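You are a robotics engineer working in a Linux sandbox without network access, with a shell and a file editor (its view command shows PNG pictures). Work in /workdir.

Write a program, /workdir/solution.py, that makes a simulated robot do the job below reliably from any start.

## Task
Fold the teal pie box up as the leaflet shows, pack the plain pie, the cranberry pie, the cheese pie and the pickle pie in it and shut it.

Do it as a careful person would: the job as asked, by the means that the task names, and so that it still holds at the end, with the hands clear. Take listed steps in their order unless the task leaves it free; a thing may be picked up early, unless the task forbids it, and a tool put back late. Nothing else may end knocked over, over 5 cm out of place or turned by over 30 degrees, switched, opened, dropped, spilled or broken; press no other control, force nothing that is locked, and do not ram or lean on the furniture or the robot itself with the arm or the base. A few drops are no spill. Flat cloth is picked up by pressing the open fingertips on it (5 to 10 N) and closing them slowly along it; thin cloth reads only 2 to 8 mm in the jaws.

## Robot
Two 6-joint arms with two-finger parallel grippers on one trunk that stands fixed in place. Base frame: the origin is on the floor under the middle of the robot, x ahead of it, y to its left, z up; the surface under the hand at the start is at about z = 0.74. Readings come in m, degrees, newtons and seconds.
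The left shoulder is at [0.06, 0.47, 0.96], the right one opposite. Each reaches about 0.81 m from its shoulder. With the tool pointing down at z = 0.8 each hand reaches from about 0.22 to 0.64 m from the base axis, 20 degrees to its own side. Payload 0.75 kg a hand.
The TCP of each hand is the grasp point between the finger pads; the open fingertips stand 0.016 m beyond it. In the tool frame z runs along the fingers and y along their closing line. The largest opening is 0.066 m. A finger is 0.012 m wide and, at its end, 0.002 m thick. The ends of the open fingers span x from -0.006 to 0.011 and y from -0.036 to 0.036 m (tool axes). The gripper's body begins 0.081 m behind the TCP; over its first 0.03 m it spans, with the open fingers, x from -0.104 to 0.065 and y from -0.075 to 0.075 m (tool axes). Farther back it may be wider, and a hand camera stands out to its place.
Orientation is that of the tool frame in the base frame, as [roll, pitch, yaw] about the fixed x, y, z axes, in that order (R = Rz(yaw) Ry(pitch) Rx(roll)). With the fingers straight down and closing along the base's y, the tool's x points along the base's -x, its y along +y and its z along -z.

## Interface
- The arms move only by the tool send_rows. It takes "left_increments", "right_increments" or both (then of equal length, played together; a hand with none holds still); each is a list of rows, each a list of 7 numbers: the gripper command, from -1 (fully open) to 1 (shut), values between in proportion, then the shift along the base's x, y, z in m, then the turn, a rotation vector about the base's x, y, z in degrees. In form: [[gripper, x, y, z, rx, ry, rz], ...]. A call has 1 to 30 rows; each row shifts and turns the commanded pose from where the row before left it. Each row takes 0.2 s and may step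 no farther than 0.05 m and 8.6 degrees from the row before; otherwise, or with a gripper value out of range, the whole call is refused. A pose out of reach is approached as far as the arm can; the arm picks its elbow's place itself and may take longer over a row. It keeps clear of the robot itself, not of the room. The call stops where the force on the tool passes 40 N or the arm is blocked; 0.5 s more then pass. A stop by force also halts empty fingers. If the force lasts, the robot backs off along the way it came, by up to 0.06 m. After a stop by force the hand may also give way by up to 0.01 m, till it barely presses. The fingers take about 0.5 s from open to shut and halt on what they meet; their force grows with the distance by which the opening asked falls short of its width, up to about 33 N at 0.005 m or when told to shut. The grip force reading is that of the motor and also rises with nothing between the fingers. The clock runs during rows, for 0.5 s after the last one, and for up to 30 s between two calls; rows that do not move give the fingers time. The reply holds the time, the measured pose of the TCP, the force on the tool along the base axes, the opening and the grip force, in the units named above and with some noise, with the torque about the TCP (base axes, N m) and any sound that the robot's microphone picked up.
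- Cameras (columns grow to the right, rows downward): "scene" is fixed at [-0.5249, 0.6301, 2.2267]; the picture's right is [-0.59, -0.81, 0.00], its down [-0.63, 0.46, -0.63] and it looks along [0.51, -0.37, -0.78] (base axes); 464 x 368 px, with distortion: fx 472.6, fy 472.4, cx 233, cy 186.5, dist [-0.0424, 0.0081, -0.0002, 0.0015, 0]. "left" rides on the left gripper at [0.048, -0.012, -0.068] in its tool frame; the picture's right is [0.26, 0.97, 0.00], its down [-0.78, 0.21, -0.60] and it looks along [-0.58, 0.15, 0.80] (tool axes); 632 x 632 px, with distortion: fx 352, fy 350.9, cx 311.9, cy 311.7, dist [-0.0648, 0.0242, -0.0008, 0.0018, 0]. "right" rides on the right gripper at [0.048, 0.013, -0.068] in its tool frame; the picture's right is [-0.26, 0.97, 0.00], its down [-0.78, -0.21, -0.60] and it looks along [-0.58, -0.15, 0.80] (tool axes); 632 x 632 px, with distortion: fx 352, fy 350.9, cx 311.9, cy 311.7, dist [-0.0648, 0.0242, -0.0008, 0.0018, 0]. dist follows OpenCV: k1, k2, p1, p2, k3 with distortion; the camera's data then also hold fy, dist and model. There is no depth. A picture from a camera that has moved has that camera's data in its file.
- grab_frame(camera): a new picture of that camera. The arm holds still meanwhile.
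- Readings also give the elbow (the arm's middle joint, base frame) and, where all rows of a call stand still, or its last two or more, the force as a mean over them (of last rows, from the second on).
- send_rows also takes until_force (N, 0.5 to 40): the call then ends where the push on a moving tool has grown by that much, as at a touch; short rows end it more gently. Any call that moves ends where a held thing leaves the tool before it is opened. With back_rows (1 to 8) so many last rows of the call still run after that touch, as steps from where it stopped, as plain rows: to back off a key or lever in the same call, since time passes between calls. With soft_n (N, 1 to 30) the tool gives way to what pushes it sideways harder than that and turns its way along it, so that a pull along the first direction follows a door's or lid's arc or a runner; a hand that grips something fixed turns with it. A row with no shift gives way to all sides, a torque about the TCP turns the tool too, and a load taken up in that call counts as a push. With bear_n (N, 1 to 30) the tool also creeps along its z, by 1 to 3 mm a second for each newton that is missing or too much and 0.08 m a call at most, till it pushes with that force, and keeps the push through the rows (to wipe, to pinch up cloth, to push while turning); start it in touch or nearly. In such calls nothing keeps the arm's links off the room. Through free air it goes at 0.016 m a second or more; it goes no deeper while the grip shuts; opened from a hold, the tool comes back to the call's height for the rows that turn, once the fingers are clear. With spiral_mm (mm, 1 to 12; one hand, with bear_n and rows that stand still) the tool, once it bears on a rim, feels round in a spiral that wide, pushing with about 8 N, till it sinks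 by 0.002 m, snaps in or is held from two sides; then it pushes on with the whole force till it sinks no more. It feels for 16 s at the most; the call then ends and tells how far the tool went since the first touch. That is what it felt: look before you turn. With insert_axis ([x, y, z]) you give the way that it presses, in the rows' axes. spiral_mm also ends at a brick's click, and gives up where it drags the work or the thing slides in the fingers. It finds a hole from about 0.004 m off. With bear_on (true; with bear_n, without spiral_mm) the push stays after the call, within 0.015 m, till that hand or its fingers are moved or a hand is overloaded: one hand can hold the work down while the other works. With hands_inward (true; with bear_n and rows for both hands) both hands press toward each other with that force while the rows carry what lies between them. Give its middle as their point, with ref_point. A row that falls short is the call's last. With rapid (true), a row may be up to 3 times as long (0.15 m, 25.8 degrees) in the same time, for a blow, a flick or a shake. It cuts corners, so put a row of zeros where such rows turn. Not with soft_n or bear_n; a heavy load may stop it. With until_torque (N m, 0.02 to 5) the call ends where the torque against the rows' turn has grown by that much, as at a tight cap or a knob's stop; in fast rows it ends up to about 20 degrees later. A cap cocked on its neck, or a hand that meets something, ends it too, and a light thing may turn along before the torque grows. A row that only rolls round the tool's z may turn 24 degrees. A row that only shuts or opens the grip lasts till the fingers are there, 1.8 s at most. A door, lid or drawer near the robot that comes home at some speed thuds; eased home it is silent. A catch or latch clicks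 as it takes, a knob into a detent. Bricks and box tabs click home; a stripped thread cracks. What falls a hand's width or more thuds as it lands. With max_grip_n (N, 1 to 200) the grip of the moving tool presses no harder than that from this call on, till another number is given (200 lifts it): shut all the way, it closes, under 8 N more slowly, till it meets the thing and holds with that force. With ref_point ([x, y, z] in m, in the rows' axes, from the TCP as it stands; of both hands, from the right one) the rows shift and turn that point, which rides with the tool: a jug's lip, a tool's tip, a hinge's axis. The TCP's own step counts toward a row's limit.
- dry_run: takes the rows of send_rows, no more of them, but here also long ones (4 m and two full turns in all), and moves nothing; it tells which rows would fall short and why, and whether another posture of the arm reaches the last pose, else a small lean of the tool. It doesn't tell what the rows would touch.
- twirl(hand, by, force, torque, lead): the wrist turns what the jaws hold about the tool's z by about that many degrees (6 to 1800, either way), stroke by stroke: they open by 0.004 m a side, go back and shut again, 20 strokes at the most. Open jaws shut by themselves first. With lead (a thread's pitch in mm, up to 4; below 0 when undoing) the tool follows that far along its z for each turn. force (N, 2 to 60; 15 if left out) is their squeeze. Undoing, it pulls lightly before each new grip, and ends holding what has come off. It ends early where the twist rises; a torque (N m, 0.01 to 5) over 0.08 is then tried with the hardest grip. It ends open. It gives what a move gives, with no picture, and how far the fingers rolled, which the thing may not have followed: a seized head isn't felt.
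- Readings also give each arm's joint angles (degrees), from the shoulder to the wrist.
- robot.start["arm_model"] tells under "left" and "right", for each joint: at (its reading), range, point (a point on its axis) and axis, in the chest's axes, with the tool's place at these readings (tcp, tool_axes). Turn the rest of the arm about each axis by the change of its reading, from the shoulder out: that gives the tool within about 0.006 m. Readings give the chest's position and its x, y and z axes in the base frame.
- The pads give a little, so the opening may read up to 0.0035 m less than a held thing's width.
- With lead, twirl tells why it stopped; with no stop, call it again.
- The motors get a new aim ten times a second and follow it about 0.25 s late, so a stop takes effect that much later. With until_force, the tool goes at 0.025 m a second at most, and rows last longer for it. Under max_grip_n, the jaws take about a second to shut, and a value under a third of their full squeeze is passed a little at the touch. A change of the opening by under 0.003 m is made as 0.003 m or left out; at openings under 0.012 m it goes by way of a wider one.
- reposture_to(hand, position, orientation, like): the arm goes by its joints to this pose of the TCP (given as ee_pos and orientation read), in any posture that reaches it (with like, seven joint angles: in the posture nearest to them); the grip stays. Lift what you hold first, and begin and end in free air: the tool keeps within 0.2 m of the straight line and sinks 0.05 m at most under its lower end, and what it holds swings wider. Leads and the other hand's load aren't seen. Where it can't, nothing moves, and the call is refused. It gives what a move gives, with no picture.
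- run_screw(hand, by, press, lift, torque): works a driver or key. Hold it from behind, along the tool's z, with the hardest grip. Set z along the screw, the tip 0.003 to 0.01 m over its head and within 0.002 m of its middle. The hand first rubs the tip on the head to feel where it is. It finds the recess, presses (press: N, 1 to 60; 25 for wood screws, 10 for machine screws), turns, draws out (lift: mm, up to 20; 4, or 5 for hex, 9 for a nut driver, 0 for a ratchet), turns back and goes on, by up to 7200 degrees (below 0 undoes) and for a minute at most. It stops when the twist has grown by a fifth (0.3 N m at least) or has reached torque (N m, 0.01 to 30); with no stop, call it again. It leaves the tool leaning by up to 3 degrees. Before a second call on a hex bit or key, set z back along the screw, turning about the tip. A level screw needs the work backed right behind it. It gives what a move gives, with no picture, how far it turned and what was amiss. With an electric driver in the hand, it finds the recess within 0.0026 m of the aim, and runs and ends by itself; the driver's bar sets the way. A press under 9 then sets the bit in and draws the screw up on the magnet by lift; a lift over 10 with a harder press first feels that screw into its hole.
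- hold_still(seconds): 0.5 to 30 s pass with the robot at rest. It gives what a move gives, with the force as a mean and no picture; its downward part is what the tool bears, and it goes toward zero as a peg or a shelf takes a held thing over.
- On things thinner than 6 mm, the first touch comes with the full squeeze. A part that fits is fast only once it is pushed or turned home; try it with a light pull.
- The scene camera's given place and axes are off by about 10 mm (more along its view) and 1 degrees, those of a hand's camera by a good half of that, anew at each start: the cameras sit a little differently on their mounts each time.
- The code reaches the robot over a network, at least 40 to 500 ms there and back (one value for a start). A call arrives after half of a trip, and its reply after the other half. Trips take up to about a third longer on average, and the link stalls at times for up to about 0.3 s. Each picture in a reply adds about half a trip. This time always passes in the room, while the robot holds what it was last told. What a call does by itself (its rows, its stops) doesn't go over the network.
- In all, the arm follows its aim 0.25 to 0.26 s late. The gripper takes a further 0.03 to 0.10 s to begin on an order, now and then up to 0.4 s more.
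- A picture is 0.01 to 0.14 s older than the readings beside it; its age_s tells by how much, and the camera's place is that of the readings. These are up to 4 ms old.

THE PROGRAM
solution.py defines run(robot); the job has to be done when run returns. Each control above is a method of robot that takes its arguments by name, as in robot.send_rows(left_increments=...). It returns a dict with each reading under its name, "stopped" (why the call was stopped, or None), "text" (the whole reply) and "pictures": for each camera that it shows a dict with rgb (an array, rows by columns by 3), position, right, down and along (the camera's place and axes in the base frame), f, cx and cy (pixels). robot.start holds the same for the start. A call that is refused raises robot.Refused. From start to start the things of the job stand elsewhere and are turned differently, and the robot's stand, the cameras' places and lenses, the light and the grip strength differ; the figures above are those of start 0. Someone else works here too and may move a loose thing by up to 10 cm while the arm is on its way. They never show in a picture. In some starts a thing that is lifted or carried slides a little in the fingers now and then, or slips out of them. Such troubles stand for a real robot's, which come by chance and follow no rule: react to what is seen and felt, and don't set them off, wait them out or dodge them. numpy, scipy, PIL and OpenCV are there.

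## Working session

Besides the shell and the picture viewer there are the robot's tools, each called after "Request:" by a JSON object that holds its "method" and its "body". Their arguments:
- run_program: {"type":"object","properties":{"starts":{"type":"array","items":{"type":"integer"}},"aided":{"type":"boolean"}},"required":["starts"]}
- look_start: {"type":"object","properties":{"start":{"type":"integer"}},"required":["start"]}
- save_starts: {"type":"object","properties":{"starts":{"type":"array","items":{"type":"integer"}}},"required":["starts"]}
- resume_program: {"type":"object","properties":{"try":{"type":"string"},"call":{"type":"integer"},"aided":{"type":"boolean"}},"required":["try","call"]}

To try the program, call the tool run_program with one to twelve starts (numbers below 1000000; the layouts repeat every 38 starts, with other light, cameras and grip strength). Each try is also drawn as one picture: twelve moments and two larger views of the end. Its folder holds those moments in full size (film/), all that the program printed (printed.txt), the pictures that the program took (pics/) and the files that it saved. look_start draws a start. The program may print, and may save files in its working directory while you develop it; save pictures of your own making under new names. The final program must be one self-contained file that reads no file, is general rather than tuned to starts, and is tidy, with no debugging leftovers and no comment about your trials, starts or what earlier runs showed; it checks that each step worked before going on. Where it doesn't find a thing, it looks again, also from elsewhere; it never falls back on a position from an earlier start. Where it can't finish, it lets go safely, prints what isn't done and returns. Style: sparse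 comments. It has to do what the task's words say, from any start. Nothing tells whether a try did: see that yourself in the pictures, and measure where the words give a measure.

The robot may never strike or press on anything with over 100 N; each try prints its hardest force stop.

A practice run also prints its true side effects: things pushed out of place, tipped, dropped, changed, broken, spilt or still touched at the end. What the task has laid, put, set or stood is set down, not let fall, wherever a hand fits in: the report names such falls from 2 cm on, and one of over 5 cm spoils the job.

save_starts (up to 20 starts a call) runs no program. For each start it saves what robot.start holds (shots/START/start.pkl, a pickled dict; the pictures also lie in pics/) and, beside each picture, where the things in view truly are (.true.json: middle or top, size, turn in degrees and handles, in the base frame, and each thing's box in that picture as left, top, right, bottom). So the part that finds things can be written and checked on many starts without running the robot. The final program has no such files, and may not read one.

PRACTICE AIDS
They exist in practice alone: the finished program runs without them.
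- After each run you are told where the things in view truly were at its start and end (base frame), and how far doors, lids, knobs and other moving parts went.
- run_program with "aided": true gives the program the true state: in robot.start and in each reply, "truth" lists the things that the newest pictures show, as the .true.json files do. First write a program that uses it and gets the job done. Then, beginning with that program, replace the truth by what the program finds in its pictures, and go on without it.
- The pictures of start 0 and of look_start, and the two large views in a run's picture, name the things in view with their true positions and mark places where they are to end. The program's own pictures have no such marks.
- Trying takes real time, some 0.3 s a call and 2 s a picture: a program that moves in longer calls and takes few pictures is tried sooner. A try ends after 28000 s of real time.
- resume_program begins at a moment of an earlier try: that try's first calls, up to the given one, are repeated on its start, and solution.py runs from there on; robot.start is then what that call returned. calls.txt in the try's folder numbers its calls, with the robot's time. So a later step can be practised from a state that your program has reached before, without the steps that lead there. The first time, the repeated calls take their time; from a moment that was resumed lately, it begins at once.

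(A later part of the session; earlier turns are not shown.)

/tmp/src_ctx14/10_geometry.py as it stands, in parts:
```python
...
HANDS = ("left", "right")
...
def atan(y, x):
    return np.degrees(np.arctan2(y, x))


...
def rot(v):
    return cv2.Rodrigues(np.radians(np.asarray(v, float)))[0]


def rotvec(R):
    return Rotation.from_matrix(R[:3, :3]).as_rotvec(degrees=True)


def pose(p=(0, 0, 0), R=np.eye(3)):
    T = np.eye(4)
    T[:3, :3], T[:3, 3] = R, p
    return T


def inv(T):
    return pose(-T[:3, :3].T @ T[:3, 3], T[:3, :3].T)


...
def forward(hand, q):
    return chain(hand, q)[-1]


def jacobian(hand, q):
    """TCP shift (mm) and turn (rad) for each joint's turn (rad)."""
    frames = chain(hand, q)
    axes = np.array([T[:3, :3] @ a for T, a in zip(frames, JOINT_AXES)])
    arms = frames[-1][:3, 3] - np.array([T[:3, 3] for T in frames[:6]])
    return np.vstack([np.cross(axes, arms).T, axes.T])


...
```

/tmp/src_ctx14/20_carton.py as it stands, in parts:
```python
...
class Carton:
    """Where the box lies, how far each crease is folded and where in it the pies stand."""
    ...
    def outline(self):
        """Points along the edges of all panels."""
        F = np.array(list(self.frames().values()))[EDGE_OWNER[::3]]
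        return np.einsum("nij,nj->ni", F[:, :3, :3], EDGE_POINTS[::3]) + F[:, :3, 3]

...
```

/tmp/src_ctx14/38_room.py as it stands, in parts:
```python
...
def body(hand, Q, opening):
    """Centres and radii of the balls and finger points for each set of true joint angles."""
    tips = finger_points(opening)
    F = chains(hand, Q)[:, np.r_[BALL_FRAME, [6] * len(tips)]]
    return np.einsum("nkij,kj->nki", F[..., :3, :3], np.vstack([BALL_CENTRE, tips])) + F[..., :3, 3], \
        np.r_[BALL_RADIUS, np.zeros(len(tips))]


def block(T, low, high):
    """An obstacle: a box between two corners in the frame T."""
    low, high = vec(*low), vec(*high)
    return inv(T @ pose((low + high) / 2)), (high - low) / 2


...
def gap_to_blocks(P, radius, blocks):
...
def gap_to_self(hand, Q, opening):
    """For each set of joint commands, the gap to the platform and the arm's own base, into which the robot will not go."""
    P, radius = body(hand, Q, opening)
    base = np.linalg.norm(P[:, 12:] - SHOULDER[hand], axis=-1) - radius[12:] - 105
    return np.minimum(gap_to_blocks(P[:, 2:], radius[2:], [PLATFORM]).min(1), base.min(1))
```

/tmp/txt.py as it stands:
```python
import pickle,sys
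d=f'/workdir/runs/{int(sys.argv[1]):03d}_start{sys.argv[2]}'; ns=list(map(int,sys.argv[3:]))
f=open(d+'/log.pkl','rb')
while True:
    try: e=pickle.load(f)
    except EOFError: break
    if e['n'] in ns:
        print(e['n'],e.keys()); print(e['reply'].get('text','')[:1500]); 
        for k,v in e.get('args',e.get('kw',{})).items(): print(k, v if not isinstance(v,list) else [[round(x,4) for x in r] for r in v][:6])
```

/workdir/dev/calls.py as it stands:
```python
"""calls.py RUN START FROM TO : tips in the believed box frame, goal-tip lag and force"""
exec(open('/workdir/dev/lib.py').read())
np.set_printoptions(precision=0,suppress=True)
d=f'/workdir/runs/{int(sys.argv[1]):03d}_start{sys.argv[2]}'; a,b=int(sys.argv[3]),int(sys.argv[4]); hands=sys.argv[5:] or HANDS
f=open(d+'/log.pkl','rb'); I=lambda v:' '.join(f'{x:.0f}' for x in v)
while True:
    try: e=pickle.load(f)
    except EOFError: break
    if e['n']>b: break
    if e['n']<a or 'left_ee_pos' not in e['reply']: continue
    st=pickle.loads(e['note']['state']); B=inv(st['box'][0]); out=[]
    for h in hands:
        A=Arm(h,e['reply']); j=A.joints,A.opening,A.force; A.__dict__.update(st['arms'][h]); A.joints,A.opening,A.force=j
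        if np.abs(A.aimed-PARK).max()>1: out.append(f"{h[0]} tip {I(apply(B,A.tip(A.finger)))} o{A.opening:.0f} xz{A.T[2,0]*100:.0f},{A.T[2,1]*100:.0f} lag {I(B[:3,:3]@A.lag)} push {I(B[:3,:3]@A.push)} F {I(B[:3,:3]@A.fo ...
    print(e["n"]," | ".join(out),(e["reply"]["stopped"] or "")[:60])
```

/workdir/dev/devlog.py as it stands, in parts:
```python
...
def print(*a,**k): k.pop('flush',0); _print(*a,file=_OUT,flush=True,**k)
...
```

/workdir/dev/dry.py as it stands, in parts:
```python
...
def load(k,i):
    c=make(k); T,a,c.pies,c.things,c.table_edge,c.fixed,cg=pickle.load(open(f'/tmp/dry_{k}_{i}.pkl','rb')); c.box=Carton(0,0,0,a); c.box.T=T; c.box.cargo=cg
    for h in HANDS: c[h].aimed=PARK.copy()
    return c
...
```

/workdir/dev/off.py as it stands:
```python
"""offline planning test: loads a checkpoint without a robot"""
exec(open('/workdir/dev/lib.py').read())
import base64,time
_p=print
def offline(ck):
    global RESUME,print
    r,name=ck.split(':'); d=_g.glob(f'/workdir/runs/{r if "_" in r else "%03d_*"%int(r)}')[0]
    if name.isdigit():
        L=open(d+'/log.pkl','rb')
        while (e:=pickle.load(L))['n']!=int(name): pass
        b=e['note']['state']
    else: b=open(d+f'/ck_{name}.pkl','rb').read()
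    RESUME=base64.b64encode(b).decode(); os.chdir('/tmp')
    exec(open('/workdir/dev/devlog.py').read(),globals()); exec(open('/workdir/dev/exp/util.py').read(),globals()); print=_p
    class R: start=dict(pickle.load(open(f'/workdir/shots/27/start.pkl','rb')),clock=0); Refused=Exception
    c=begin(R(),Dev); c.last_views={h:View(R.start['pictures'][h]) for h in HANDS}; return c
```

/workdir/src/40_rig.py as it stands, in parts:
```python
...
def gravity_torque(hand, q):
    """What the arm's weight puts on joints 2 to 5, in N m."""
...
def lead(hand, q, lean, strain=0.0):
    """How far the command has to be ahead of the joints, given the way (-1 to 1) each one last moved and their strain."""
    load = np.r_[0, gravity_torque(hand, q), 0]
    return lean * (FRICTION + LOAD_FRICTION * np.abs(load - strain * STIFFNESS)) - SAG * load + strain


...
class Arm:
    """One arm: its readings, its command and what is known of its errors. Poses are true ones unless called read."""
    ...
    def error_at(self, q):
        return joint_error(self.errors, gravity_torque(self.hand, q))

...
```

```bash
cd /workdir && python3 /tmp/txt.py 79 113 135 136 137 142 | grep -vE "chest|moment|finger_force|grip_width|allow|elbow|orient" | cut -c1-420; python3 dev/calls.py 79 113 58 72; cat dev/devlog.py | head -80
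```

```text
135 dict_keys(['name', 'kw', 'reply', 'n', 'tag', 'note'])
clock: 441.8
left_ee_pos: [0.4247, 0.0914, 0.7578]
left_force: [11.7, 0.5, 26.1]
left_joint angles: [40.5, 46.2, 0.0, 79.5, 19.8, 49.6, 102.4]
right_ee_pos: [0.324, 0.0184, 0.7663]
right_force: [-17.1, -5.1, -1.0]
right_joint angles: [69.9, 50.4, 0.0, 71.3, -29.8, 54.3, -23.9]
right_increments [[-0.3333, 0.0141, -0.0016, 0.0066, 0.7118, -1.1551, -0.4285], [-0.3333, 0.0131, -0.0021, 0.0066, 0.7947, -0.8603, -0.6612], [-0.3333, 0.0131, -0.0028, 0.007, 0.6815, -0.8792, -0.7277], [-0.3333, 0.013, -0.0032, 0.0075, 0.6917, -0.9117, -0.7323]]
left_increments [[-1.0, -0.0071, -0.0054, -0.0003, -0.0201, 0.3707, -0.7656], [-1.0, -0.0072, -0.0053, -0.0003, -0.0149, 0.371, -0.7658], [-1.0, -0.0072, -0.0051, -0.0003, -0.0096, 0.3712, -0.7661], [-1.0, -0.0073, -0.005, -0.0003, -0.0043, 0.3712, -0.7663]]
136 dict_keys(['name', 'kw', 'reply', 'n', 'tag', 'note'])
clock: 443.6
left_ee_pos: [0.4243, 0.0921, 0.7579]
left_force: [-3.0, 2.2, 0.9]
left_joint angles: [40.4, 46.2, 0.0, 79.4, 19.7, 50.0, 102.2]
right_ee_pos: [0.3249, 0.0144, 0.7665]
right_force: [1.4, 1.1, -3.0]
right_joint angles: [69.8, 50.3, 0.0, 71.5, -29.8, 55.1, -24.3]
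right_increments [[-0.3333, 0.0008, 0.0006, 0.0084, 0.3346, -0.2308, -0.203], [-0.3333, 0.0003, 0.0006, 0.0041, 0.2313, -0.08, -0.0454]]
left_increments [[-1.0, -0.0, -0.0, -0.0, -0.0, 0.0024, -0.0051], [-1.0, -0.0, -0.0, -0.0, -0.0, 0.0024, -0.0051]]
137 dict_keys(['name', 'kw', 'reply', 'n', 'tag', 'note'])
clock: 445.1
left_ee_pos: [0.4244, 0.0921, 0.7579]
left_force: [-0.8, 1.3, -0.3]
left_joint angles: [40.4, 46.3, 0.0, 79.3, 19.7, 50.0, 102.2]
right_ee_pos: [0.3245, 0.0164, 0.7727]
right_force: [2.6, 3.8, -3.3]
right_joint angles: [69.9, 49.7, 0.0, 71.5, -29.8, 55.2, -24.5]
right_increments [[-0.3333, 0.0005, -0.0, 0.0018, 0.0294, 0.0603, -0.088], [-0.3333, 0.0007, -0.0001, 0.0019, -0.0112, -0.0221, -0.0437], [-0.3333, 0.0007, -0.0001, 0.0019, -0.0112, -0.022, -0.0441]]
left_increments [[-1.0, -0.0001, -0.0001, -0.0, -0.0, 0.0056, -0.0116], [-1.0, -0.0001, -0.0001, -0.0, -0.0, 0.0056, -0.0116], [-1.0, -0.0001, -0.0001, -0.0, -0.0, 0.0056, -0.0116]]
142 dict_keys(['name', 'kw', 'reply', 'n', 'tag', 'note'])
clock: 451.5
left_ee_pos: [0.4243, 0.0917, 0.7581]
left_force: [-3.5, 3.4, -0.2]
left_joint angles: [40.5, 46.3, 0.0, 79.3, 19.6, 50.0, 102.3]
right_ee_pos: [0.332, 0.0152, 0.7804]
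right_force: [-2.5, -6.7, 1.1]
right_joint angles: [68.9, 50.0, 0.0, 68.9, -27.7, 58.2, -27.3]
right_increments [[-0.3333, -0.0001, -0.001, -0.0049, -0.6165, 0.3734, -0.037], [-0.3333, 0.0006, 0.0004, 0.0011, -0.08, 0.1132, -0.0394]]
left_increments [[-1.0, 0.0004, 0.0003, 0.0, 0.0001, -0.0207, 0.0427], [-1.0, 0.0004, 0.0003, 0.0, 0.0001, -0.0207, 0.0427]]
59 l tip 122 51 45 o44 xz39,26 lag 1 -1 -1 push 0 0 0 F 2 -0 -0 | r tip -40 55 6 o66 xz-59,-0 lag -0 -1 -1 push 0 0 -22 F 4 11 17 
61 l tip 138 56 4 o44 xz39,26 lag 2 -1 -1 push 0 0 -3 F 0 1 8 | r tip -39 55 6 o66 xz-58,-0 lag -0 -0 -1 push 0 0 -22 F 3 8 25 
62 l tip 133 57 4 o44 xz39,26 lag -0 -2 -1 push -1 0 -2 F 9 -3 -0 | r tip -39 54 6 o66 xz-58,-0 lag 0 -0 -1 push 0 -0 -22 F 2 8 27 
63 l tip 132 57 4 o47 xz40,26 lag 3 -1 -2 push -16 0 -2 F 19 3 3 | r tip -40 55 7 o66 xz-58,-0 lag 1 -1 -1 push 8 -0 -22 F -9 4 30 
64 l tip 132 58 8 o47 xz39,27 lag 3 -2 -2 push -16 -0 0 F 22 -1 -3 | r tip -40 55 7 o66 xz-58,-0 lag 1 -1 -1 push 8 0 -22 F -9 6 30 
65 l tip 131 58 12 o47 xz39,26 lag 1 -2 -4 push -16 0 0 F 28 -4 -4 | r tip -40 55 7 o66 xz-58,-0 lag 1 -0 -1 push 8 -0 -22 F -7 8 30 
66 l tip 130 58 14 o47 xz40,26 lag 1 -2 -4 push -16 0 0 F 27 -2 -3 | r tip -40 55 7 o66 xz-58,-0 lag 2 -0 -1 push 8 -0 -22 F -6 12 30 
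67 l tip 129 58 18 o47 xz40,26 lag 1 -2 -4 push -17 0 -1 F 24 -3 -2 | r tip -41 55 7 o66 xz-58,-0 lag 2 -0 -1 push 8 -0 -22 F -7 9 30 
68 l tip 128 58 22 o47 xz40,26 lag 2 -2 -5 push -16 -0 -2 F 27 -4 1 | r tip -41 55 7 o66 xz-58,-0 lag 2 -0 -1 push 8 0 -22 F -5 10 30 
69 l tip 127 58 23 o47 xz39,26 lag 2 -2 -3 push -16 0 -4 F 24 -3 0 | r tip -41 54 7 o66 xz-58,-1 lag 2 -0 -1 push 8 -0 -22 F -6 10 29 
70 l tip 124 58 28 o46 xz39,26 lag 2 -2 -3 push -16 0 -5 F 25 -2 4 | r tip -41 54 7 o66 xz-58,-1 lag 2 -0 -1 push 8 -0 -22 F -6 14 28 
72 l tip 144 56 40 o44 xz39,26 lag 1 0 1 push 0 0 0 F -8 4 2 | r tip -41 54 6 o66 xz-58,-0 lag 2 1 -1 push 0 0 -22 F 3 6 26 
import pickle as _pk, base64 as _b64
np.set_printoptions(precision=1, suppress=True, linewidth=200)
_OUT=open('dev.txt','a'); _print=print
def print(*a,**k): k.pop('flush',0); _print(*a,file=_OUT,flush=True,**k)
class Logged:
    def __init__(s, robot):
        s.robot, s.start, s.Refused, s.f, s.n, s.truth, s.note, s.tag = robot, robot.start, robot.Refused, open('log.pkl', 'wb'), 0, {}, None, None
        s.put('start', {}, robot.start)
    def put(s, name, kw, r):
        for t in r.get('truth', []) or []: s.truth[t['name'].replace('teal pie box ', '')] = dict(t, n=s.n)
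        r = dict(r); r['pictures'] = {k: dict(c, rgb=cv2.imencode('.png', c['rgb'], [cv2.IMWRITE_PNG_COMPRESSION,1])[1].ravel()) for k, c in r.get('pictures', {}).items()}
        _pk.dump(dict(name=name, kw=kw, reply=r, n=s.n, tag=s.tag, note=s.note() if s.note else None), s.f); s.f.flush()
    def __getattr__(s, name):
        def call(**kw):
            r = getattr(s.robot, name)(**kw); s.n += 1; s.put(name, kw, r)
            for l in r["text"].splitlines():
                if "out of reach" in l or not l.startswith(("left","right","clock","chest","taken","truth","stops so far")) and "stops so far" not in l: print(s.n,"!",l[:150])
            return r
        return call
def _state(c):
    d={k:v for k,v in c.__dict__.items() if k not in ('robot','arms','box','last_views')}
    d['arms']={h:dict(c[h].__dict__) for h in HANDS}; d['box']=None if c.box is None else (c.box.T,dict(c.box.angles)); d['n']=c.robot.n; d['truth']=c.robot.truth
    return d
def ckpt(c,name):
    _pk.dump(_state(c),open(f'ck_{name}.pkl','wb')); print(c.robot.n,'CKPT',name)
def begin(robot,cls=None):
    robot=Logged(robot); c=(cls or Cell)(robot)
    if RESUME:
        d=_pk.loads(_b64.b64decode(RESUME)); robot.n=d.pop('n'); robot.truth=d.pop('truth')
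        for h,a in d.pop('arms').items(): c[h].__dict__.update(a)
        if 'left_ee_pos' in robot.start:
            if robot.start.get('clock',0)>0: [c[h].update(robot.start) for h in HANDS]
        T,ang=d.pop('box'); c.box=Carton(0,0,0,ang); c.box.T=T; d.pop('verbose',0); d.pop('fixtures',0); c.__dict__.update(d); [c.look(h) for h in HANDS if hasattr(robot.robot,"grab_frame") and not globals().get("QUICK")]
    robot.note=lambda:dict(state=_pk.dumps(_state(c)),box=None if c.box is None else (c.box.T.copy(),dict(c.box.angles)),**{h:dict(errors=c[h].errors,mount=c[h].mount,aimed=c[h].aimed,command=c[h].command) for h in HANDS})
    return c
TNAME={'side-':'left side','side+':'right side','fear-':'left front ear','fear+':'right front ear','bear-':'left back ear','bear+':'right back ear','front':'front wall','ridge':'wall top','inner':'inner wall','back':'back wall','lid':'lid','wing-':'left lid wing','wing+':'right lid wing','flap':'lid flap'}
_LAST={}
def tangles(c,skip=()):
    """only what changed"""
    t=c.robot.truth; n=c.robot.n
    b=t.get('teal pie box'); now={k:round(t[v]['now']) for k,v in TNAME.items() if v in t and t[v]['n']==n}
    if b and b['n']==n: now['box']=f"{b['centre'][0]*1000:.0f},{b['centre'][1]*1000:.0f},{b['yaw']:.0f}{'/%d'%b['tilt'] if b['tilt'] else ''}"
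    out=' '.join(f'{k}={v}' for k,v in now.items() if _LAST.get(k,0)!=v and k not in skip); _LAST.update(now); return out
FING={}
def show(c,tag,cam=None):
    if cam: c.look(cam)
    s=' | '.join(f"{h[0]} tip {apply(inv(c.box.T),c[h].tip(FING.get(h,0)))} lag {inv(c.box.T)[:3,:3]@apply(c[h].goal-c[h].T,Z*TIP_Z)} F {inv(c.box.T)[:3,:3]@c[h].force}" for h in HANDS if np.abs(c[h].aimed-PARK).max()>1)
    print(c.robot.n,tag,s,'||',tangles(c) if cam else '')
```

```bash
cd /workdir; cat > /tmp/drop.py <<'E'
"""calls in which a holding hand's force vanished without a command"""
exec(open('/workdir/dev/lib.py').read())
np.set_printoptions(precision=1,suppress=True,linewidth=200)
import glob
rows=[]
for d in sorted(glob.glob('/workdir/runs/07[5-9]_*')):
    if not os.path.exists(d+'/log.pkl'): continue
    f=open(d+'/log.pkl','rb'); prev=None
    while True:
        try: e=pickle.load(f)
        except EOFError: break
        if 'left_ee_pos' not in e['reply'] or not e['note']: continue
        st=pickle.loads(e['note']['state']); cur={}
        for h in HANDS:
            A=Arm(h,e['reply']); a=st['arms'][h]
            cur[h]=(a['command']-A.joints,np.linalg.norm(A.force),np.linalg.norm(a['push']),np.linalg.norm((forward(h,a['command'])-forward(h,A.joints))[:3,3]),np.linalg.norm(rotvec(forward(h,a['command'])@inv(forward(h,A.joints)))))
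        if prev and not e['reply']['stopped'] and not prev[2] and e['name']=='send_rows':
            lost=any(prev[0][h][1]>18 and cur[h][1]<7 and cur[h][2]>20 for h in HANDS)
            h=max(HANDS,key=lambda h:np.abs(prev[0][h][0]).max())
            rows.append((lost,np.abs(prev[0][h][0]).max(),max(prev[0][k][3] for k in HANDS),d[-11:],e['n']))
            if lost: print(d[-11:],e['n'],[(k[0],prev[0][k][0],round(prev[0][k][3]),round(prev[0][k][4],1)) for k in HANDS])
        prev=(cur,e['n'],e['reply']['stopped'])
ok=[r for r in rows if not r[0]]
print(sorted(ok,key=lambda r:-r[1])[:30]); print(sorted(ok,key=lambda r:-r[2])[:30])
pickle.dump(rows,open('/tmp/drop.pkl','wb'))
E
python3 /tmp/drop.py | sed 's/np.float64//g; s/\(\.[0-9]\)[0-9]*/\1/g' | cut -c1-1500
```

```text
79_start113 136 [('l', array([-3.7,  2.4,  1.6,  0.3,  1.2,  0.6]), 52, (7.0)), ('r', array([-5.3, -2.3, -1.5, -2.7, -1.4,  1.4]), 67, (7.4))]
[(False, (103.5), (441.3), '79_start113', 152), (False, (10.4), (31.5), '075_start33', 376), (False, (7.6), (71.5), '79_start113', 150), (False, (7.6), (71.3), '79_start113', 149), (False, (7.6), (71.1), '79_start113', 146), (False, (7.6), (71.4), '79_start113', 151), (False, (7.5), (62.6), '79_start113', 145), (False, (7.3), (84.1), '077_start37', 76), (False, (7.1), (78.7), '077_start37', 77), (False, (7.1), (78.3), '077_start37', 78), (False, (7.1), (98.5), '075_start24', 123), (False, (7.0), (65.5), '079_start38', 66), (False, (7.0), (65.7), '079_start38', 65), (False, (7.0), (97.5), '075_start24', 122), (False, (7.0), (65.8), '079_start38', 64), (False, (7.0), (67.3), '079_start41', 79), (False, (7.0), (67.1), '079_start41', 80), (False, (6.9), (64.4), '079_start38', 67), (False, (6.9), (67.2), '079_start41', 78), (False, (6.9), (66.2), '079_start41',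 81), (False, (6.9), (65.9), '/075_start0', 67), (False, (6.9), (66.7), '079_start41', 77), (False, (6.9), (62.5), '79_start113', 147), (False, (6.9), (65.1), '/075_start0', 68), (False, (6.9), (64.3), '/075_start0', 69), (False, (6.9), (70.2), '/076_start6', 129), (False, (6.9), (65.9), '079_start41', 83), (False, (6.8), (65.3), '/075_start0', 66), (False, (6.8), (70.2), '/076_start6', 128), (False, (6.8), (95.6), '075_start24', 121)]
[(False, (103.5), (441.3), '79_start113', 152), (False, (7.1), (98.5), '075_start24', 123), (False, (7.0), (97.5), '075_start24', 122), (False, (6.1), (96.2), '079_start55', 120), (False, (5.9), (95.6), '079_start55', 119), (False, (6.5), (95.6), '077_start11', 167), (False, (6.8), (95.6), '075_start24', 121), (False, (6.2), (95.2), '079_start62', 119), (False, (6.4), (95.0), '079_start42', 134), (False, (6.3), (94.8), '077_start11', 166), (False, (6.2), (94.4), '079_start42', 133), (False, (6.1), (94.1), '076_start25', 159), (False, (6.1), (93.3), '079_start62', 118), (False, (6.1), (93.2), '076_start25', 160), (False, (6.7), (92.7), '075_start24', 120), (False, (6.3), (92.5), '079_start62', 120), (False, (6.2), (92.3), '077_start11', 165), (False, (5.7), (91.8), '077_start15', 129), (False, (5.9), (91.5), '076_start25', 158), (False, (6.5), (91.4), '/076_start6', 273), (False, (6.5), (91.3), '076_start28', 130), (False, (6.4), (91.3), '077_start29', 151), (False, (6.3), (91.3), '/076_start6', 272), (False, (5.8), (91.2), '077_start15', 130), (False, (5.9), (91.1), '/076_start6', 202), (False, (6.1), (91.1), '077_start35', 134), (False, (6.2), (91.1), '077_start35', 135), (False, (6.6), (91.0), '077_start29', 152), (False, (6.6), (90.8), '077_start29', 153), (False, (6.0), (90.5), '079_start42', 132)]
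```

```bash
cd /workdir && cat > /tmp/cmdest.py <<'E'
exec(open('/workdir/dev/lib.py').read())
np.set_printoptions(precision=2,suppress=True,linewidth=200)
import glob
rows=[]
for d in sorted(glob.glob('/workdir/runs/07[79]_*')):
    f=open(d+'/log.pkl','rb')
    while True:
        try: e=pickle.load(f)
        except EOFError: break
        if 'left_ee_pos' not in e['reply'] or not e['note']: continue
        st=pickle.loads(e['note']['state'])
        for h in HANDS:
            A=Arm(h,e['reply']); a=st['arms'][h]
            tau=-jacobian(h,A.joints).T@np.r_[A.force,1000*np.array(e['reply'][h+'_moment'])]/1000
            rows.append((d[-11:],e['n'],h,a['command']-A.joints,tau,np.r_[0,gravity_torque(h,A.joints),0],np.linalg.norm(a['push']),bool(e['reply']['stopped'])))
pickle.dump(rows,open('/tmp/cmdest.pkl','wb'))
E
python3 /tmp/cmdest.py; python3 - <<'E'
import pickle,numpy as np
np.set_printoptions(precision=2,suppress=True,linewidth=200)
R=pickle.load(open('/tmp/cmdest.pkl','rb')); R=[r for r in R if not r[7]]
D,T,G=(np.array([r[i] for r in R]) for i in (3,4,5)); P=np.array([r[6] for r in R])
res=np.zeros_like(D)
for j in range(6):
    A=np.c_[T[:,j],G[:,j],np.ones(len(D))]; w=np.ones(len(D))
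    for _ in range(8):
        c=np.linalg.lstsq(A*w[:,None],D[:,j]*w,rcond=None)[0]; r=D[:,j]-A@c; w=1/np.sqrt(1+(r/0.5)**2)
    res[:,j]=r
    print(j,c,'1/c',1/c[0],'pct',np.percentile(abs(r),[50,90,99,99.9]),'loaded',np.percentile(abs(r[P>10]),[50,90,99,99.9]))
m=abs(res[:,:3]).max(1)
for i in np.argsort(-m)[:60]: print(R[i][:3],res[i],round(R[i][6]))
E
```

```text
0 [ 0.74  0.   -0.01] 1/c 1.355750619652591 pct [0.2  0.54 0.97 2.92] loaded [0.2  0.54 1.01 5.29]
1 [ 0.21 -0.11 -0.08] 1/c 4.818376921286756 pct [0.34 0.91 1.38 2.39] loaded [0.21 0.58 1.18 3.28]
2 [ 0.2  -0.12 -0.11] 1/c 4.923924786501702 pct [0.24 0.63 1.29 2.35] loaded [0.24 0.64 1.31 2.42]
3 [ 0.8  -0.47  0.01] 1/c 1.2423139667002983 pct [0.21 0.58 1.17 1.96] loaded [0.24 0.66 1.16 1.97]
4 [ 0.31 -0.22  0.04] 1/c 3.2669327339060197 pct [0.25 0.69 1.27 2.15] loaded [0.26 0.65 1.22 1.7 ]
5 [ 3.9   0.   -0.01] 1/c 0.2565061599058221 pct [0.28 0.75 1.44 2.29] loaded [0.34 0.87 1.52 2.2 ]
('79_start113', 152, 'right') [-74.32 -74.41  39.03  25.83  20.51  26.1 ] 0
('79_start113', 151, 'left') [ 27.93 -63.69  40.22  18.15  24.65 103.59] 0
('79_start113', 149, 'left') [-2.92 -0.52  7.01  0.56 -0.48  1.08] 0
('79_start113', 147, 'left') [-2.91 -1.15  7.    0.48 -0.65  1.17] 0
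('79_start113', 150, 'left') [-2.98 -0.64  6.99  0.51 -0.54  1.12] 0
('79_start113', 148, 'left') [-3.09 -0.23  6.85  0.42 -0.76  1.19] 0
('79_start113', 148, 'right') [ 1.74 -6.71  0.65  0.88  4.91 -0.74] 0
('79_start113', 150, 'right') [ 2.03 -6.59  0.65  1.06  5.   -0.49] 0
('79_start113', 145, 'right') [ 1.71 -6.55  0.75  0.95  4.89 -0.63] 0
('79_start113', 149, 'right') [ 1.83 -6.51  0.76  1.    4.97 -0.68] 0
('077_start37', 75, 'left') [ 2.69 -6.51 -1.37  1.02  5.78 -0.71] 0
('79_start113', 144, 'right') [-3.54 -6.46  5.74 -3.47 -2.48  3.52] 0
('077_start37', 76, 'left') [ 2.63 -6.17 -0.39  1.26  5.45 -0.83] 0
('79_start113', 141, 'right') [-6.03 -0.21 -1.64 -2.34 -0.65  1.09] 17
('077_start37', 77, 'left') [ 2.01 -6.01 -0.31  0.98  5.8  -0.71] 0
('79_start113', 146, 'left') [-1.85 -5.66  0.91  1.96  5.15 -2.29] 0
('79_start113', 142, 'right') [-5.55 -0.13 -1.89 -2.39 -0.25  0.95] 17
('79_start113', 137, 'right') [-5.53 -1.84 -2.03 -2.33 -1.06  0.95] 16
('79_start113', 138, 'right') [-5.49 -1.74 -1.99 -2.26 -0.86  1.  ] 16
('79_start113', 136, 'right') [-5.36 -2.07 -1.33 -2.44 -1.51  1.59] 16
('79_start113', 140, 'right') [-5.33 -1.48 -1.77 -1.93 -1.08  1.05] 17
('79_start113', 139, 'right') [-5.27 -1.51 -1.99 -1.72 -0.98  0.72] 17
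('077_start37', 79, 'left') [-1.61 -0.37 -5.24  0.66  3.63 -1.29] 0
('79_start113', 147, 'right') [-5.05 -2.56  0.5  -2.67 -1.91  1.2 ] 0
('79_start113', 152, 'left') [-1.64 -0.15  4.88  0.24 -0.33  0.93] 0
('79_start113', 136, 'left') [-4.01  3.39  2.4   0.24  0.99  0.41] 23
('79_start113', 138, 'left') [-3.92  3.35  2.45  0.01  0.69  0.45] 23
('79_start113', 139, 'left') [-3.8   3.22  2.34  0.05  0.65  0.75] 24
('79_start113', 137, 'left') [-3.7   3.41  2.32  0.28  0.84  0.45] 23
('79_start113', 141, 'left') [-3.7   3.38  2.54  0.11  0.73  0.57] 23
('79_start113', 140, 'left') [-3.68  3.31  2.37  0.09  0.63  0.54] 23
('79_start113', 142, 'left') [-3.66  3.48  2.74  0.22  0.81  0.56] 23
('077_start37', 84, 'right') [ 1.46  1.3  -3.26 -0.75  2.6   1.73] 0
('79_start113', 144, 'left') [-3.1   3.26  3.04  0.28  0.55  0.74] 22
('79_start113', 145, 'left') [-1.58  2.24  3.02  1.    0.63  0.27] 22
('077_start37', 74, 'left') [-0.16  2.93  2.56 -1.17 -3.79  2.99] 3
('077_start11', 181, 'left') [ 0.7   0.66 -2.69  0.03  1.26  0.21] 22
('077_start18', 588, 'right') [ 0.09 -1.99  2.59  0.35 -2.5  -0.43] 0
('077_start37', 83, 'right') [ 0.92 -0.19 -2.58 -1.53  2.23  1.61] 0
('077_start37', 78, 'left') [-0.59 -2.44 -0.2  -0.66  1.16 -0.57] 0
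('079_start38', 120, 'right') [-2.39 -1.6  -0.43 -0.48 -0.97  0.79] 16
('077_start23', 489, 'right') [-0.43  0.28 -2.35  0.41  1.4  -0.53] 0
('077_start11', 190, 'left') [ 0.15  0.48 -2.31 -0.3   0.8   0.41] 22
('077_start36', 349, 'right') [-0.01 -0.16 -2.28  1.36  1.55 -1.69] 0
('077_start11', 188, 'left') [ 0.03  0.39 -2.25 -0.36  0.96  0.24] 22
('077_start11', 518, 'right') [-0.09  1.85 -2.2   0.65  1.76 -0.81] 0
('079_start46', 151, 'left') [-2.19 -0.18  0.29 -0.58  0.05 -0.09] 17
('077_start11', 187, 'left') [ 0.7   0.27 -2.17  0.01  0.85  0.31] 22
('077_start11', 381, 'right') [-0.16  0.12 -2.14 -0.05  1.47 -0.17] 0
('079_start40', 289, 'right') [-0.56 -0.37 -2.14 -0.22  0.59  0.72] 0
('077_start29', 133, 'right') [-2.14  2.   -1.43  1.44 -1.41 -1.06] 0
('077_start11', 184, 'left') [ 0.6   0.61 -2.12  0.07  0.93  0.54] 22
('077_start36', 331, 'right') [ 0.15  0.27 -2.08  1.39  1.67 -1.5 ] 22
('079_start55', 368, 'left') [-0.91  1.74 -2.06 -0.41  1.57 -0.41] 0
('077_start37', 75, 'right') [-0.15  2.01  1.66  0.99  1.83  0.37] 22
('077_start11', 200, 'left') [ 0.52 -0.1  -1.99  0.06  0.97 -0.31] 0
('077_start18', 587, 'right') [ 0.03 -1.98  1.96  0.35 -2.32 -0.23] 0
('077_start29', 195, 'left') [ 0.62 -0.21  1.94 -0.23 -0.35 -1.37] 0
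('079_start38', 422, 'left') [-0.33  1.04 -1.93  0.03  1.1  -1.12] 0
('077_start18', 235, 'left') [ 0.44  0.38 -1.91  0.19  1.03 -0.18] 0
```

```bash
cd /workdir && python3 dev/p.py 79 55 44 130 | cut -c1-170; python3 dev/p.py 79 60 44 260 | cut -c1-170
```

```text
#### 079_start55
44 == the side+ wall is not up
44 SLIDE to [315,160] 9
45 PLAN 0.45 l+0 at [2,47,20]
52 SEE l [362,143] 7 || box=365,141,7
52 PLAN 1.91 l-1 at [122,5,21] hold [-41,-8]
69 drive True lag 1,-1,-3 side+=30 box=362,139,7
72 SEE l [360,141] 7 side+=11/11 fear+=0/nan bear+=1/0 || box=362,138,7
72 PLAN 1.36 l+1 at [122,61,26] hold [-41,-8]
75 moved l [-1.4 -4.7] -0.2
90 peak side+=144 fear+=-22 bear+=-22 box=361,138,7 lag -2,1,-5
94 SEE l [360,139] 8 side+=95/94 fear+=-38/-38 bear+=-37/-38 || box=361,138,8
94 == the side- wall is not up
94 SLIDE to [455,100] 32
96 PLAN 0.32 l+0 at [83,27,38]
105 SEE l [449,106] 30 || front=1 box=454,104,30
105 PLAN 1.71 r-1 at [-123,56,22] hold [12,77]
123 drive True lag 2,0,3 side-=36 fear-=1 box=458,108,31
128 SEE r [456,111] 32 side-=14/14 fear-=1/0 bear-=2/0
128 PLAN 2.30 r-1 at [-121,-6,25] hold [44,50]
#### 079_start60
64 == the side- wall is not up
64 SLIDE to [290,120] 159
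65 PLAN 0.37 l+0 at [-1,44,19]
76 SEE l [327,147] 161 || box=327,145,160
76 PLAN 2.12 l-1 at [-120,-5,20] hold [14,7]
99 drive True lag -3,0,-4 side-=35 box=326,144,160
104 SEE l [324,144] 161 side-=15/13 fear-=0/0 bear-=-1/0 || box=325,143,160
104 PLAN 2.31 r+1 at [-120,70,24] hold [41,42]
127 peak side-=140 bear-=-12 box=325,142,160 lag -6,-1,1
132 SEE r [322,142] 160 side-=87/88 fear-=-16/nan bear-=-14/-15 || box=324,142,159
132 == the side+ wall is not up
132 SLIDE to [350,120] 148
135 PLAN 0.37 l+0 at [-89,27,38]
143 SEE l [346,121] 149 || side-=87 fear-=-15 box=349,119,148
143 PLAN 2.30 l+1 at [121,-9,19] hold [-10,0]
154 ! stopped in row 3 (left hand): the force on the tool passed its limit at 43 N 
154 RECOVER Astray: stopped in row 3 (left hand): the force on the tool passed its limit at 43 N 
167 SEE l [348,118] 148 side+=-0/0 fear+=0/0 bear+=0/0 || box=348,117,148
167 PLAN 2.94 l-1 at [120,-57,21] hold [-10,-22]
186 drive True lag -3,0,4 side+=30 box=347,113,147
191 SEE l [348,113] 148 side+=10/10 fear+=1/0 bear+=1/0
191 PLAN 2.71 l+1 at [123,-72,25] hold [-10,-22]
199 ! stopped in row 2 (left hand): the force on the tool passed its limit at 43 N 
199 RECOVER Astray: stopped in row 2 (left hand): the force on the tool passed its limit at 43 N 
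208 SEE l [345,110] 148 side+=10/10 fear+=0/0 bear+=1/0 || box=346,109,147
208 PLAN 3.86 l+1 at [123,-72,24] hold [-10,-22]
216 ! stopped in row 2 (left hand): the force on the tool passed its limit at 45 N 
216 RECOVER Astray: stopped in row 2 (left hand): the force on the tool passed its limit at 45 N 
224 SEE l [345,108] 148 side+=10/10 fear+=1/0 bear+=0/0 || box=344,107,147
224 PLAN 4.36 l+1 at [123,-72,25] hold [-10,-22]
234 ! stopped in row 2 (left hand): the force on the tool passed its limit at 43 N 
234 RECOVER Astray: stopped in row 2 (left hand): the force on the tool passed its limit at 43 N 
246 SEE l [343,105] 148 side+=10/10 fear+=0/0 bear+=-0/0 || box=343,104,147
246 PLAN 3.80 l+1 at [123,-77,19] hold [-10,-47]
```

```bash
cd /workdir && cat > /tmp/t55.py <<'E'
exec(open('/workdir/dev/off.py').read())
np.set_printoptions(precision=0,suppress=True,linewidth=200)
c=offline('079_start113:145'); print('guard gap',gap_to_self('right',c['right'].joints+lead('right',c['right'].joints,0),44))
for s,true,lo,hi in ((55,(370,-190,137),44,130),(60,(319,-312,-51),60,615)):
    c=offline(f'079_start{s}:{lo+3}')
    T,half=c.things[-1]; T=inv(T); print(s,'believed tray',T[:3,3],atan(T[1,0],T[0,0]),half,{k:v for k,v in c.pies.items()})
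    tray=block(pose((*true[:2],740),rot(Z*true[2])),(-95,-95,0),(95,95,8))
    f=open(f'/workdir/runs/079_start{s}/log.pkl','rb')
    while True:
        e=pickle.load(f)
        if e['n']>hi: break
        if e['n']<lo or 'left_ee_pos' not in e['reply']: continue
        st=pickle.loads(e['note']['state']); b=Carton(0,0,0,st['box'][1]); b.T=st['box'][0]
        g=[gap_to_blocks(b.outline(),0,[tray]).min()]
        for h in HANDS:
            A=Arm(h,e['reply']); A.errors=st['arms'][h]['errors']
            P,r=body(h,A.joints+A.error_at(A.joints),A.opening); g.append(gap_to_blocks(P,r,[tray]).min())
        if min(g)<25: print('  ',e['n'],np.array(g),b.T[:2,3],round(b.yaw))
E
python3 /tmp/t55.py 2>&1 | awk 'NR<70'
```

```text
guard gap [-0.9]
55 believed tray [ 367.9 -187.8  742.5] 46.442806025895756 [97.  97.   2.5] {'plain': array([ 429.8, -186.2,  775. ]), 'cranberry': array([ 366.7, -125.5,  775. ]), 'cheese': array([ 369.4, -249.9,  775. ]), 'pickle': array([ 305.8, -189.7,  775. ])}
   53 [ 12.6 232.3 342.9] [362.3 143.2] 7
   54 [ 12.6 227.8 342.9] [362.3 143.2] 7
   55 [ 12.6 227.7  85.3] [362.3 143.2] 7
   57 [ 10.4 227.9  54.2] [361.9 140.9] 7
   59 [ 12.3 219.3  53.9] [360.7 142.4] 6
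   60 [ 12.3 218.   53.9] [360.7 142.4] 6
   61 [ 12.3 215.4  54.5] [360.7 142.4] 6
   62 [ 12.3 215.5  54.7] [360.7 142.4] 6
   63 [ 12.3 215.3  54.6] [360.7 142.4] 6
   64 [ 12.3 215.5  54.6] [360.7 142.4] 6
   65 [ 12.3 215.3  54.6] [360.7 142.4] 6
   66 [ 12.3 215.8  54.7] [360.7 142.4] 6
   67 [ 12.3 215.7  54.6] [360.7 142.4] 6
   68 [ 12.3 215.6  54.6] [360.7 142.4] 6
   70 [ 12.3 227.   54.7] [360.7 142.4] 6
   71 [ 12.3 332.8  54.7] [360.7 142.4] 6
   73 [ 10.7 284.1  54.7] [359.9 141. ] 7
   74 [ 10.7 285.2  54.6] [359.9 141. ] 7
   76 [  6.7 267.6  54.6] [359.1 136.2] 7
   77 [  6.7 264.5  54.9] [359.1 136.2] 7
   78 [  6.7 263.3  54.6] [359.1 136.2] 7
   79 [  6.7 265.   54.5] [359.1 136.2] 7
   80 [  6.7 266.4  54.6] [359.1 136.2] 7
   81 [  6.7 267.3  54.5] [359.1 136.2] 7
   82 [  6.7 265.7  54.5] [359.1 136.2] 7
   83 [  6.7 262.8  54.4] [359.1 136.2] 7
   84 [  6.7 258.2  54.3] [359.1 136.2] 7
   85 [  6.7 252.8  54.3] [359.1 136.2] 7
   86 [  6.7 243.8  54.3] [359.1 136.2] 7
   87 [  6.7 241.3  54.3] [359.1 136.2] 7
   88 [  6.7 239.5  54.6] [359.1 136.2] 7
   89 [  6.7 237.4  54.4] [359.1 136.2] 7
   91 [  6.7 231.2  54.2] [359.1 136.2] 7
   92 [  6.7 274.2  54.1] [359.1 136.2] 7
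   93 [  6.7 300.1  54.2] [359.1 136.2] 7
   95 [  8.3 301.5  84.3] [359.8 138.8] 8
   96 [  8.3 301.5 342.9] [359.8 138.8] 8
   97 [  8.3 211.6 342.9] [359.8 138.8] 8
   99 [  8.7 209.7 342.9] [358.2 139. ] 8
   100 [  8.7 178.5 342.9] [358.2 139. ] 8
   101 [  8.7 213.9 342.9] [358.2 139. ] 8
   102 [  8.7 239.7 342.9] [358.2 139. ] 8
   103 [ 18.  335.  342.9] [455. 100.] 32
   104 [ 18.  336.6 342.9] [455. 100.] 32
   106 [ 14.6 233.6 342.9] [449.  105.7] 30
   107 [ 14.6 221.  342.9] [449.  105.7] 30
   108 [ 14.6 220.9  90.5] [449.  105.7] 30
   109 [ 14.6 221.   88.6] [449.  105.7] 30
   111 [ 16.8 201.9  88.5] [451.4 106.5] 30
   113 [ 16.8 201.9  54.5] [451.7 105.7] 30
   114 [ 16.8 201.8  55.5] [451.7 105.7] 30
   115 [ 16.8 201.7  55.9] [451.7 105.7] 30
   116 [ 16.8 201.9  56.5] [451.7 105.7] 30
   117 [ 16.8 202.5  59.9] [451.7 105.7] 30
   118 [ 16.8 202.9  64.1] [451.7 105.7] 30
   119 [ 16.8 203.   67. ] [451.7 105.7] 30
   120 [ 16.8 203.7  72.2] [451.7 105.7] 30
   121 [ 16.8 204.1  78.2] [451.7 105.7] 30
   122 [ 16.8 204.5  81.5] [451.7 105.7] 30
   124 [ 16.8 204.4  90.2] [451.7 105.7] 30
   125 [ 17.9 204.5 109.8] [451.7 105.7] 30
   127 [ 17.9 204.3  59.6] [451.7 105.7] 30
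60 believed tray [672. 174. 790.] 8.833333333333334 [ 70. 214.  50.] {}
   72 [ 13.4 297.7 253.4] [290. 120.] 159
   74 [ 13.4 260.8 253.4] [290. 120.] 159
   75 [ 13.4 261.3 253.4] [290. 120.] 159
   77 [ 13.  300.3 253.4] [326.6 146.6] 161
```

View /workdir/runs/079_start60/film.png

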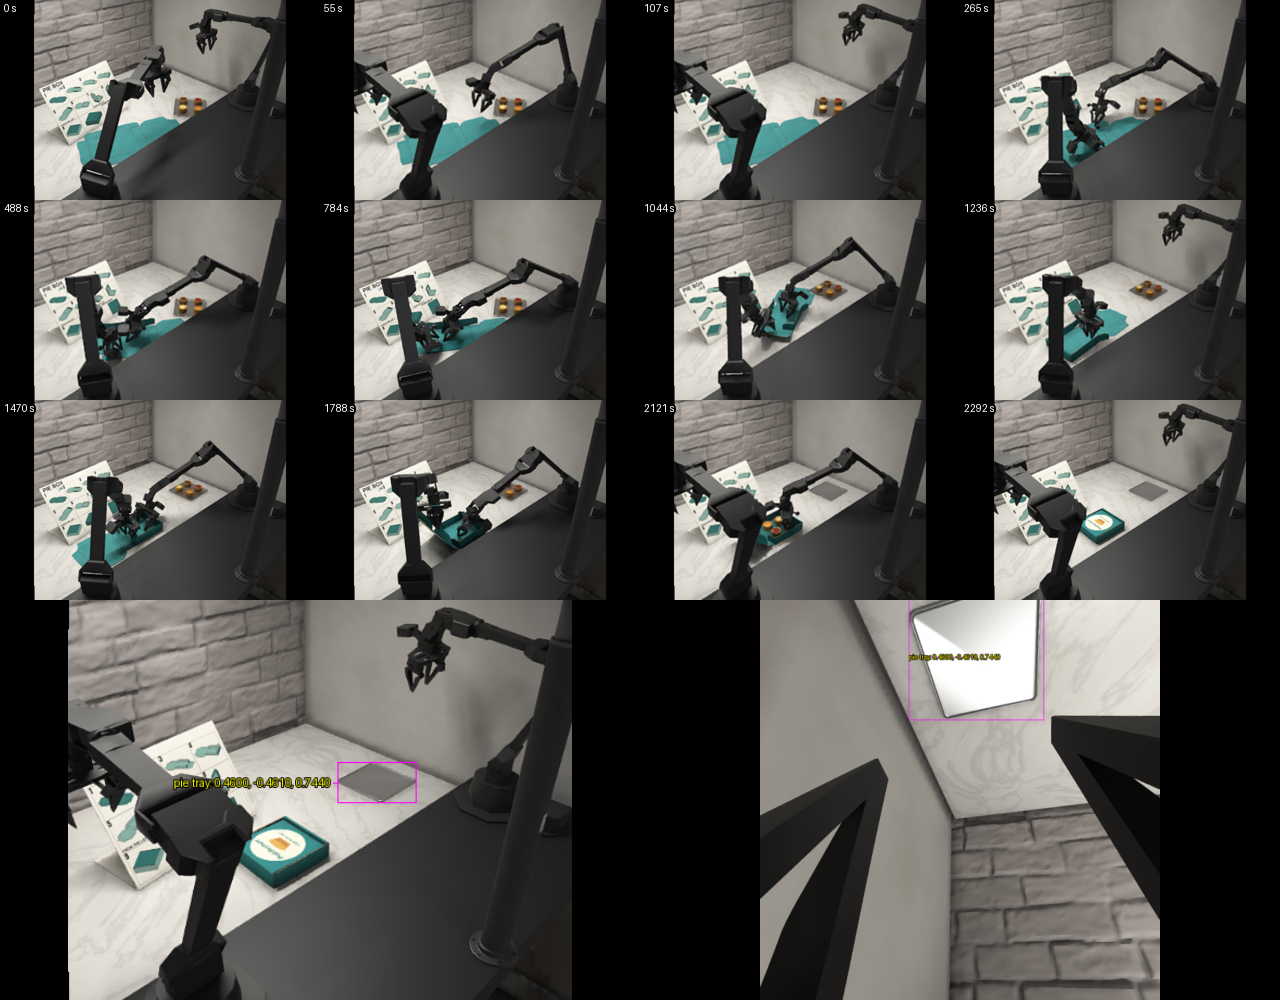

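```bash
cd /workdir && sed -n 60,124p src/20_carton.py; python3 dev/p.py 79 60 260 470 | cut -c1-150; grep -n "def blend" -A8 src/10_geometry.py
```

```text
class Carton:
    """Where the box lies, how far each crease is folded and where in it the pies stand."""

    def __init__(self, x, y, yaw, angles=None):
        self.T = pose((x, y, TABLE), rot(Z * yaw))
        self.angles = dict.fromkeys(CREASES, 0.0) | (angles or {})
        self.shape, self.cargo = None, ()

    def bent(self, angles=None):
        twin = Carton(0, 0, 0, self.angles | (angles or {}))
        twin.T, twin.cargo = self.T.copy(), self.cargo
        return twin

    def moved(self, T):
        twin = self.bent()
        twin.T = T
        return twin

    def holding(self, top):
        twin = self.bent()
        twin.cargo += (top,)
        return twin

    @property
    def yaw(self):
        return atan(self.T[1, 0], self.T[0, 0])

    def at(self, *p):
        return apply(self.T, vec(*p))

    def way(self, *v):
        return self.T[:3, :3] @ vec(*v)

    def frames(self):
        """For each panel, the map from the flat blank's mid-plane to the room."""
        if self.shape is None:
            self.shape = {}
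            for name, (parent, pivot, axis, _) in PANELS.items():
                self.shape[name] = pose(Z * CARD / 2) if parent is None else \
                    self.shape[parent] @ about(vec(*pivot, 0), axis * self.angles.get(name, 0.0))
        return {name: self.T @ T for name, T in self.shape.items()}

    def lying(self):
        """The panels that lie on the table."""
        return [name for (name, T), outline in zip(self.frames().items(), OUTLINES)
                if (outline @ T[2, :2] + T[2, 3]).max() < TABLE + 9]

    def outline(self):
        """Points along the edges of all panels."""
        F = np.array(list(self.frames().values()))[EDGE_OWNER[::3]]
        return np.einsum("nij,nj->ni", F[:, :3, :3], EDGE_POINTS[::3]) + F[:, :3, 3]

    def point(self, name, x, y, z=0.0):
        return apply(self.frames()[name], vec(x, y, z))


def first_hit(frames, origin, rays):
    """How far along each ray the nearest panel lies; inf for none."""
    best = np.full(len(rays), np.inf)
    for T, lines in zip(frames, EDGE_LINES):
        o, d = (origin - T[:3, 3]) @ T[:3, :3], T[:3, :3].T @ rays.T
        t = (vec(CARD / 2, -CARD / 2)[:, None] - o[2]) / np.where(np.abs(d[2]) < 1e-9, 1e-9, d[2])
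        inside = ((lines[:, :2] @ d[:2])[:, None] * t + (lines[:, :2] @ o[:2] + lines[:, 2])[:, None, None] < 0).all(0)
        best = np.minimum(best, np.where(inside & (t > 0), t, np.inf).min(0))
    return best
#### 079_start60
268 peak side+=146 fear+=-27 bear+=-27 box=342,99,147 lag 0,1,0
273 SEE l [344,100] 147 side+=91/92 fear+=-28/-27 bear+=-28/-29 || box=343,99,147
273 == the fear+ ear is not in
273 PLAN 1.20 l+1 at [102,-122,34] hold [-1,88]
285 peak fear+=130 lag 0,1,-2
290 SEE l [342,98] 147 fear+=78/77 || side+=88 box=343,98,147
290 == the fear- ear is not in
290 PLAN 1.20 l-1 at [-96,-122,35] hold [-1,88]
295 peak side-=86 fear-=128 lag 0,3,1
300 SEE l [341,97] 147 fear-=78/78 || side-=83 box=343,98,146
300 == the front wall is not locked
300 SLIDE to [435,-40] -148
305 PLAN 0.71 l+0 at [87,26,38]
315 SEE l [436,-40] -148 || side+=87 bear+=-28 box=435,-41,-148
315 PLAN 1.24 l+1 at [40,-170,27]
317 PLAN 0.26 r+0 at [88,3,38]
335 SEE l [436,-43] -149 front=16/16 ridge=1/1 inner=1/1 || side+=90 fear+=83 back=1 box=436,-43,-149
335 PLAN 1.18 l+1 at [-5,-169,36] hold [2,32]
352 peak side-=81 side+=87 fear+=90 front=91 ridge=7 inner=6 lid=1 box=435,-44,-149 lag 1,-1,-1
360 SEE l [435,-44] -149 front=49/50 ridge=5/1 inner=-1/1 || fear-=80 fear+=84 box=435,-45,-149
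360 SLIDE to [400,140] -172
363 PLAN 0.58 r+0 at [88,36,37]
375 SEE r [406,139] -172 || side+=86 fear-=79 front=48 back=0 box=405,139,-173
375 PLAN 1.07 l-1 at [-3,-189,43] hold [1,53]
404 ! heard: click,click
407 SEE l [404,136] -172 front=87/90 || side-=90 side+=90 fear-=90 fear+=90 box=404,137,-173
407 == the bear+ ear is not in
407 SLIDE to [375,200] -172
409 PLAN 0.26 l+0 at [86,33,38]
418 SEE l [377,199] -173 || box=378,200,-173
418 SLIDE to [375,200] 125
419 PLAN 0.26 l+0 at [-85,27,38]
429 SEE l [376,205] 135 || side-=91 box=379,204,134
429 SLIDE to [375,200] 63
430 PLAN 0.25 l+0 at [-86,27,38]
435 ! stopped in row 27 (left hand): the arm was blocked
435 RECOVER Astray: stopped in row 27 (left hand): the arm was blocked
442 SEE l [410,233] 89 bear+=-27/-28 || side-=92 lid=0 wing+=1 flap=-1 box=411,232,89
442 SLIDE to [360,160] 89
443 PLAN 0.24 l+0 at [-85,33,38]
451 SEE l [363,162] 89 || box=365,160,88
451 SLIDE to [360,160] 45
452 PLAN 0.25 l+0 at [-86,27,38]
461 SEE l [360,161] 45 || box=361,159,45
461 SLIDE to [360,160] 0
462 PLAN 0.25 l+0 at [85,27,38]
470 SEE l [356,156] 1 || side+=91 box=359,157,0
470 SLIDE to [380,40] 0
90:def blend(A, B, t):
91-    return pose(A[:3, 3] * (1 - t) + B[:3, 3] * t, rot(rotvec(B[:3, :3] @ A[:3, :3].T) * t) @ A[:3, :3])
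92-
93-
94-def aim(along, x_hint):
95-    """The tool orientation whose fingers point along a direction, with its x as near as can be to x_hint."""
96-    z = unit(along)
97-    y = unit(np.cross(z, x_hint))
98-    return np.stack([np.cross(y, z), y, z], 1)
```

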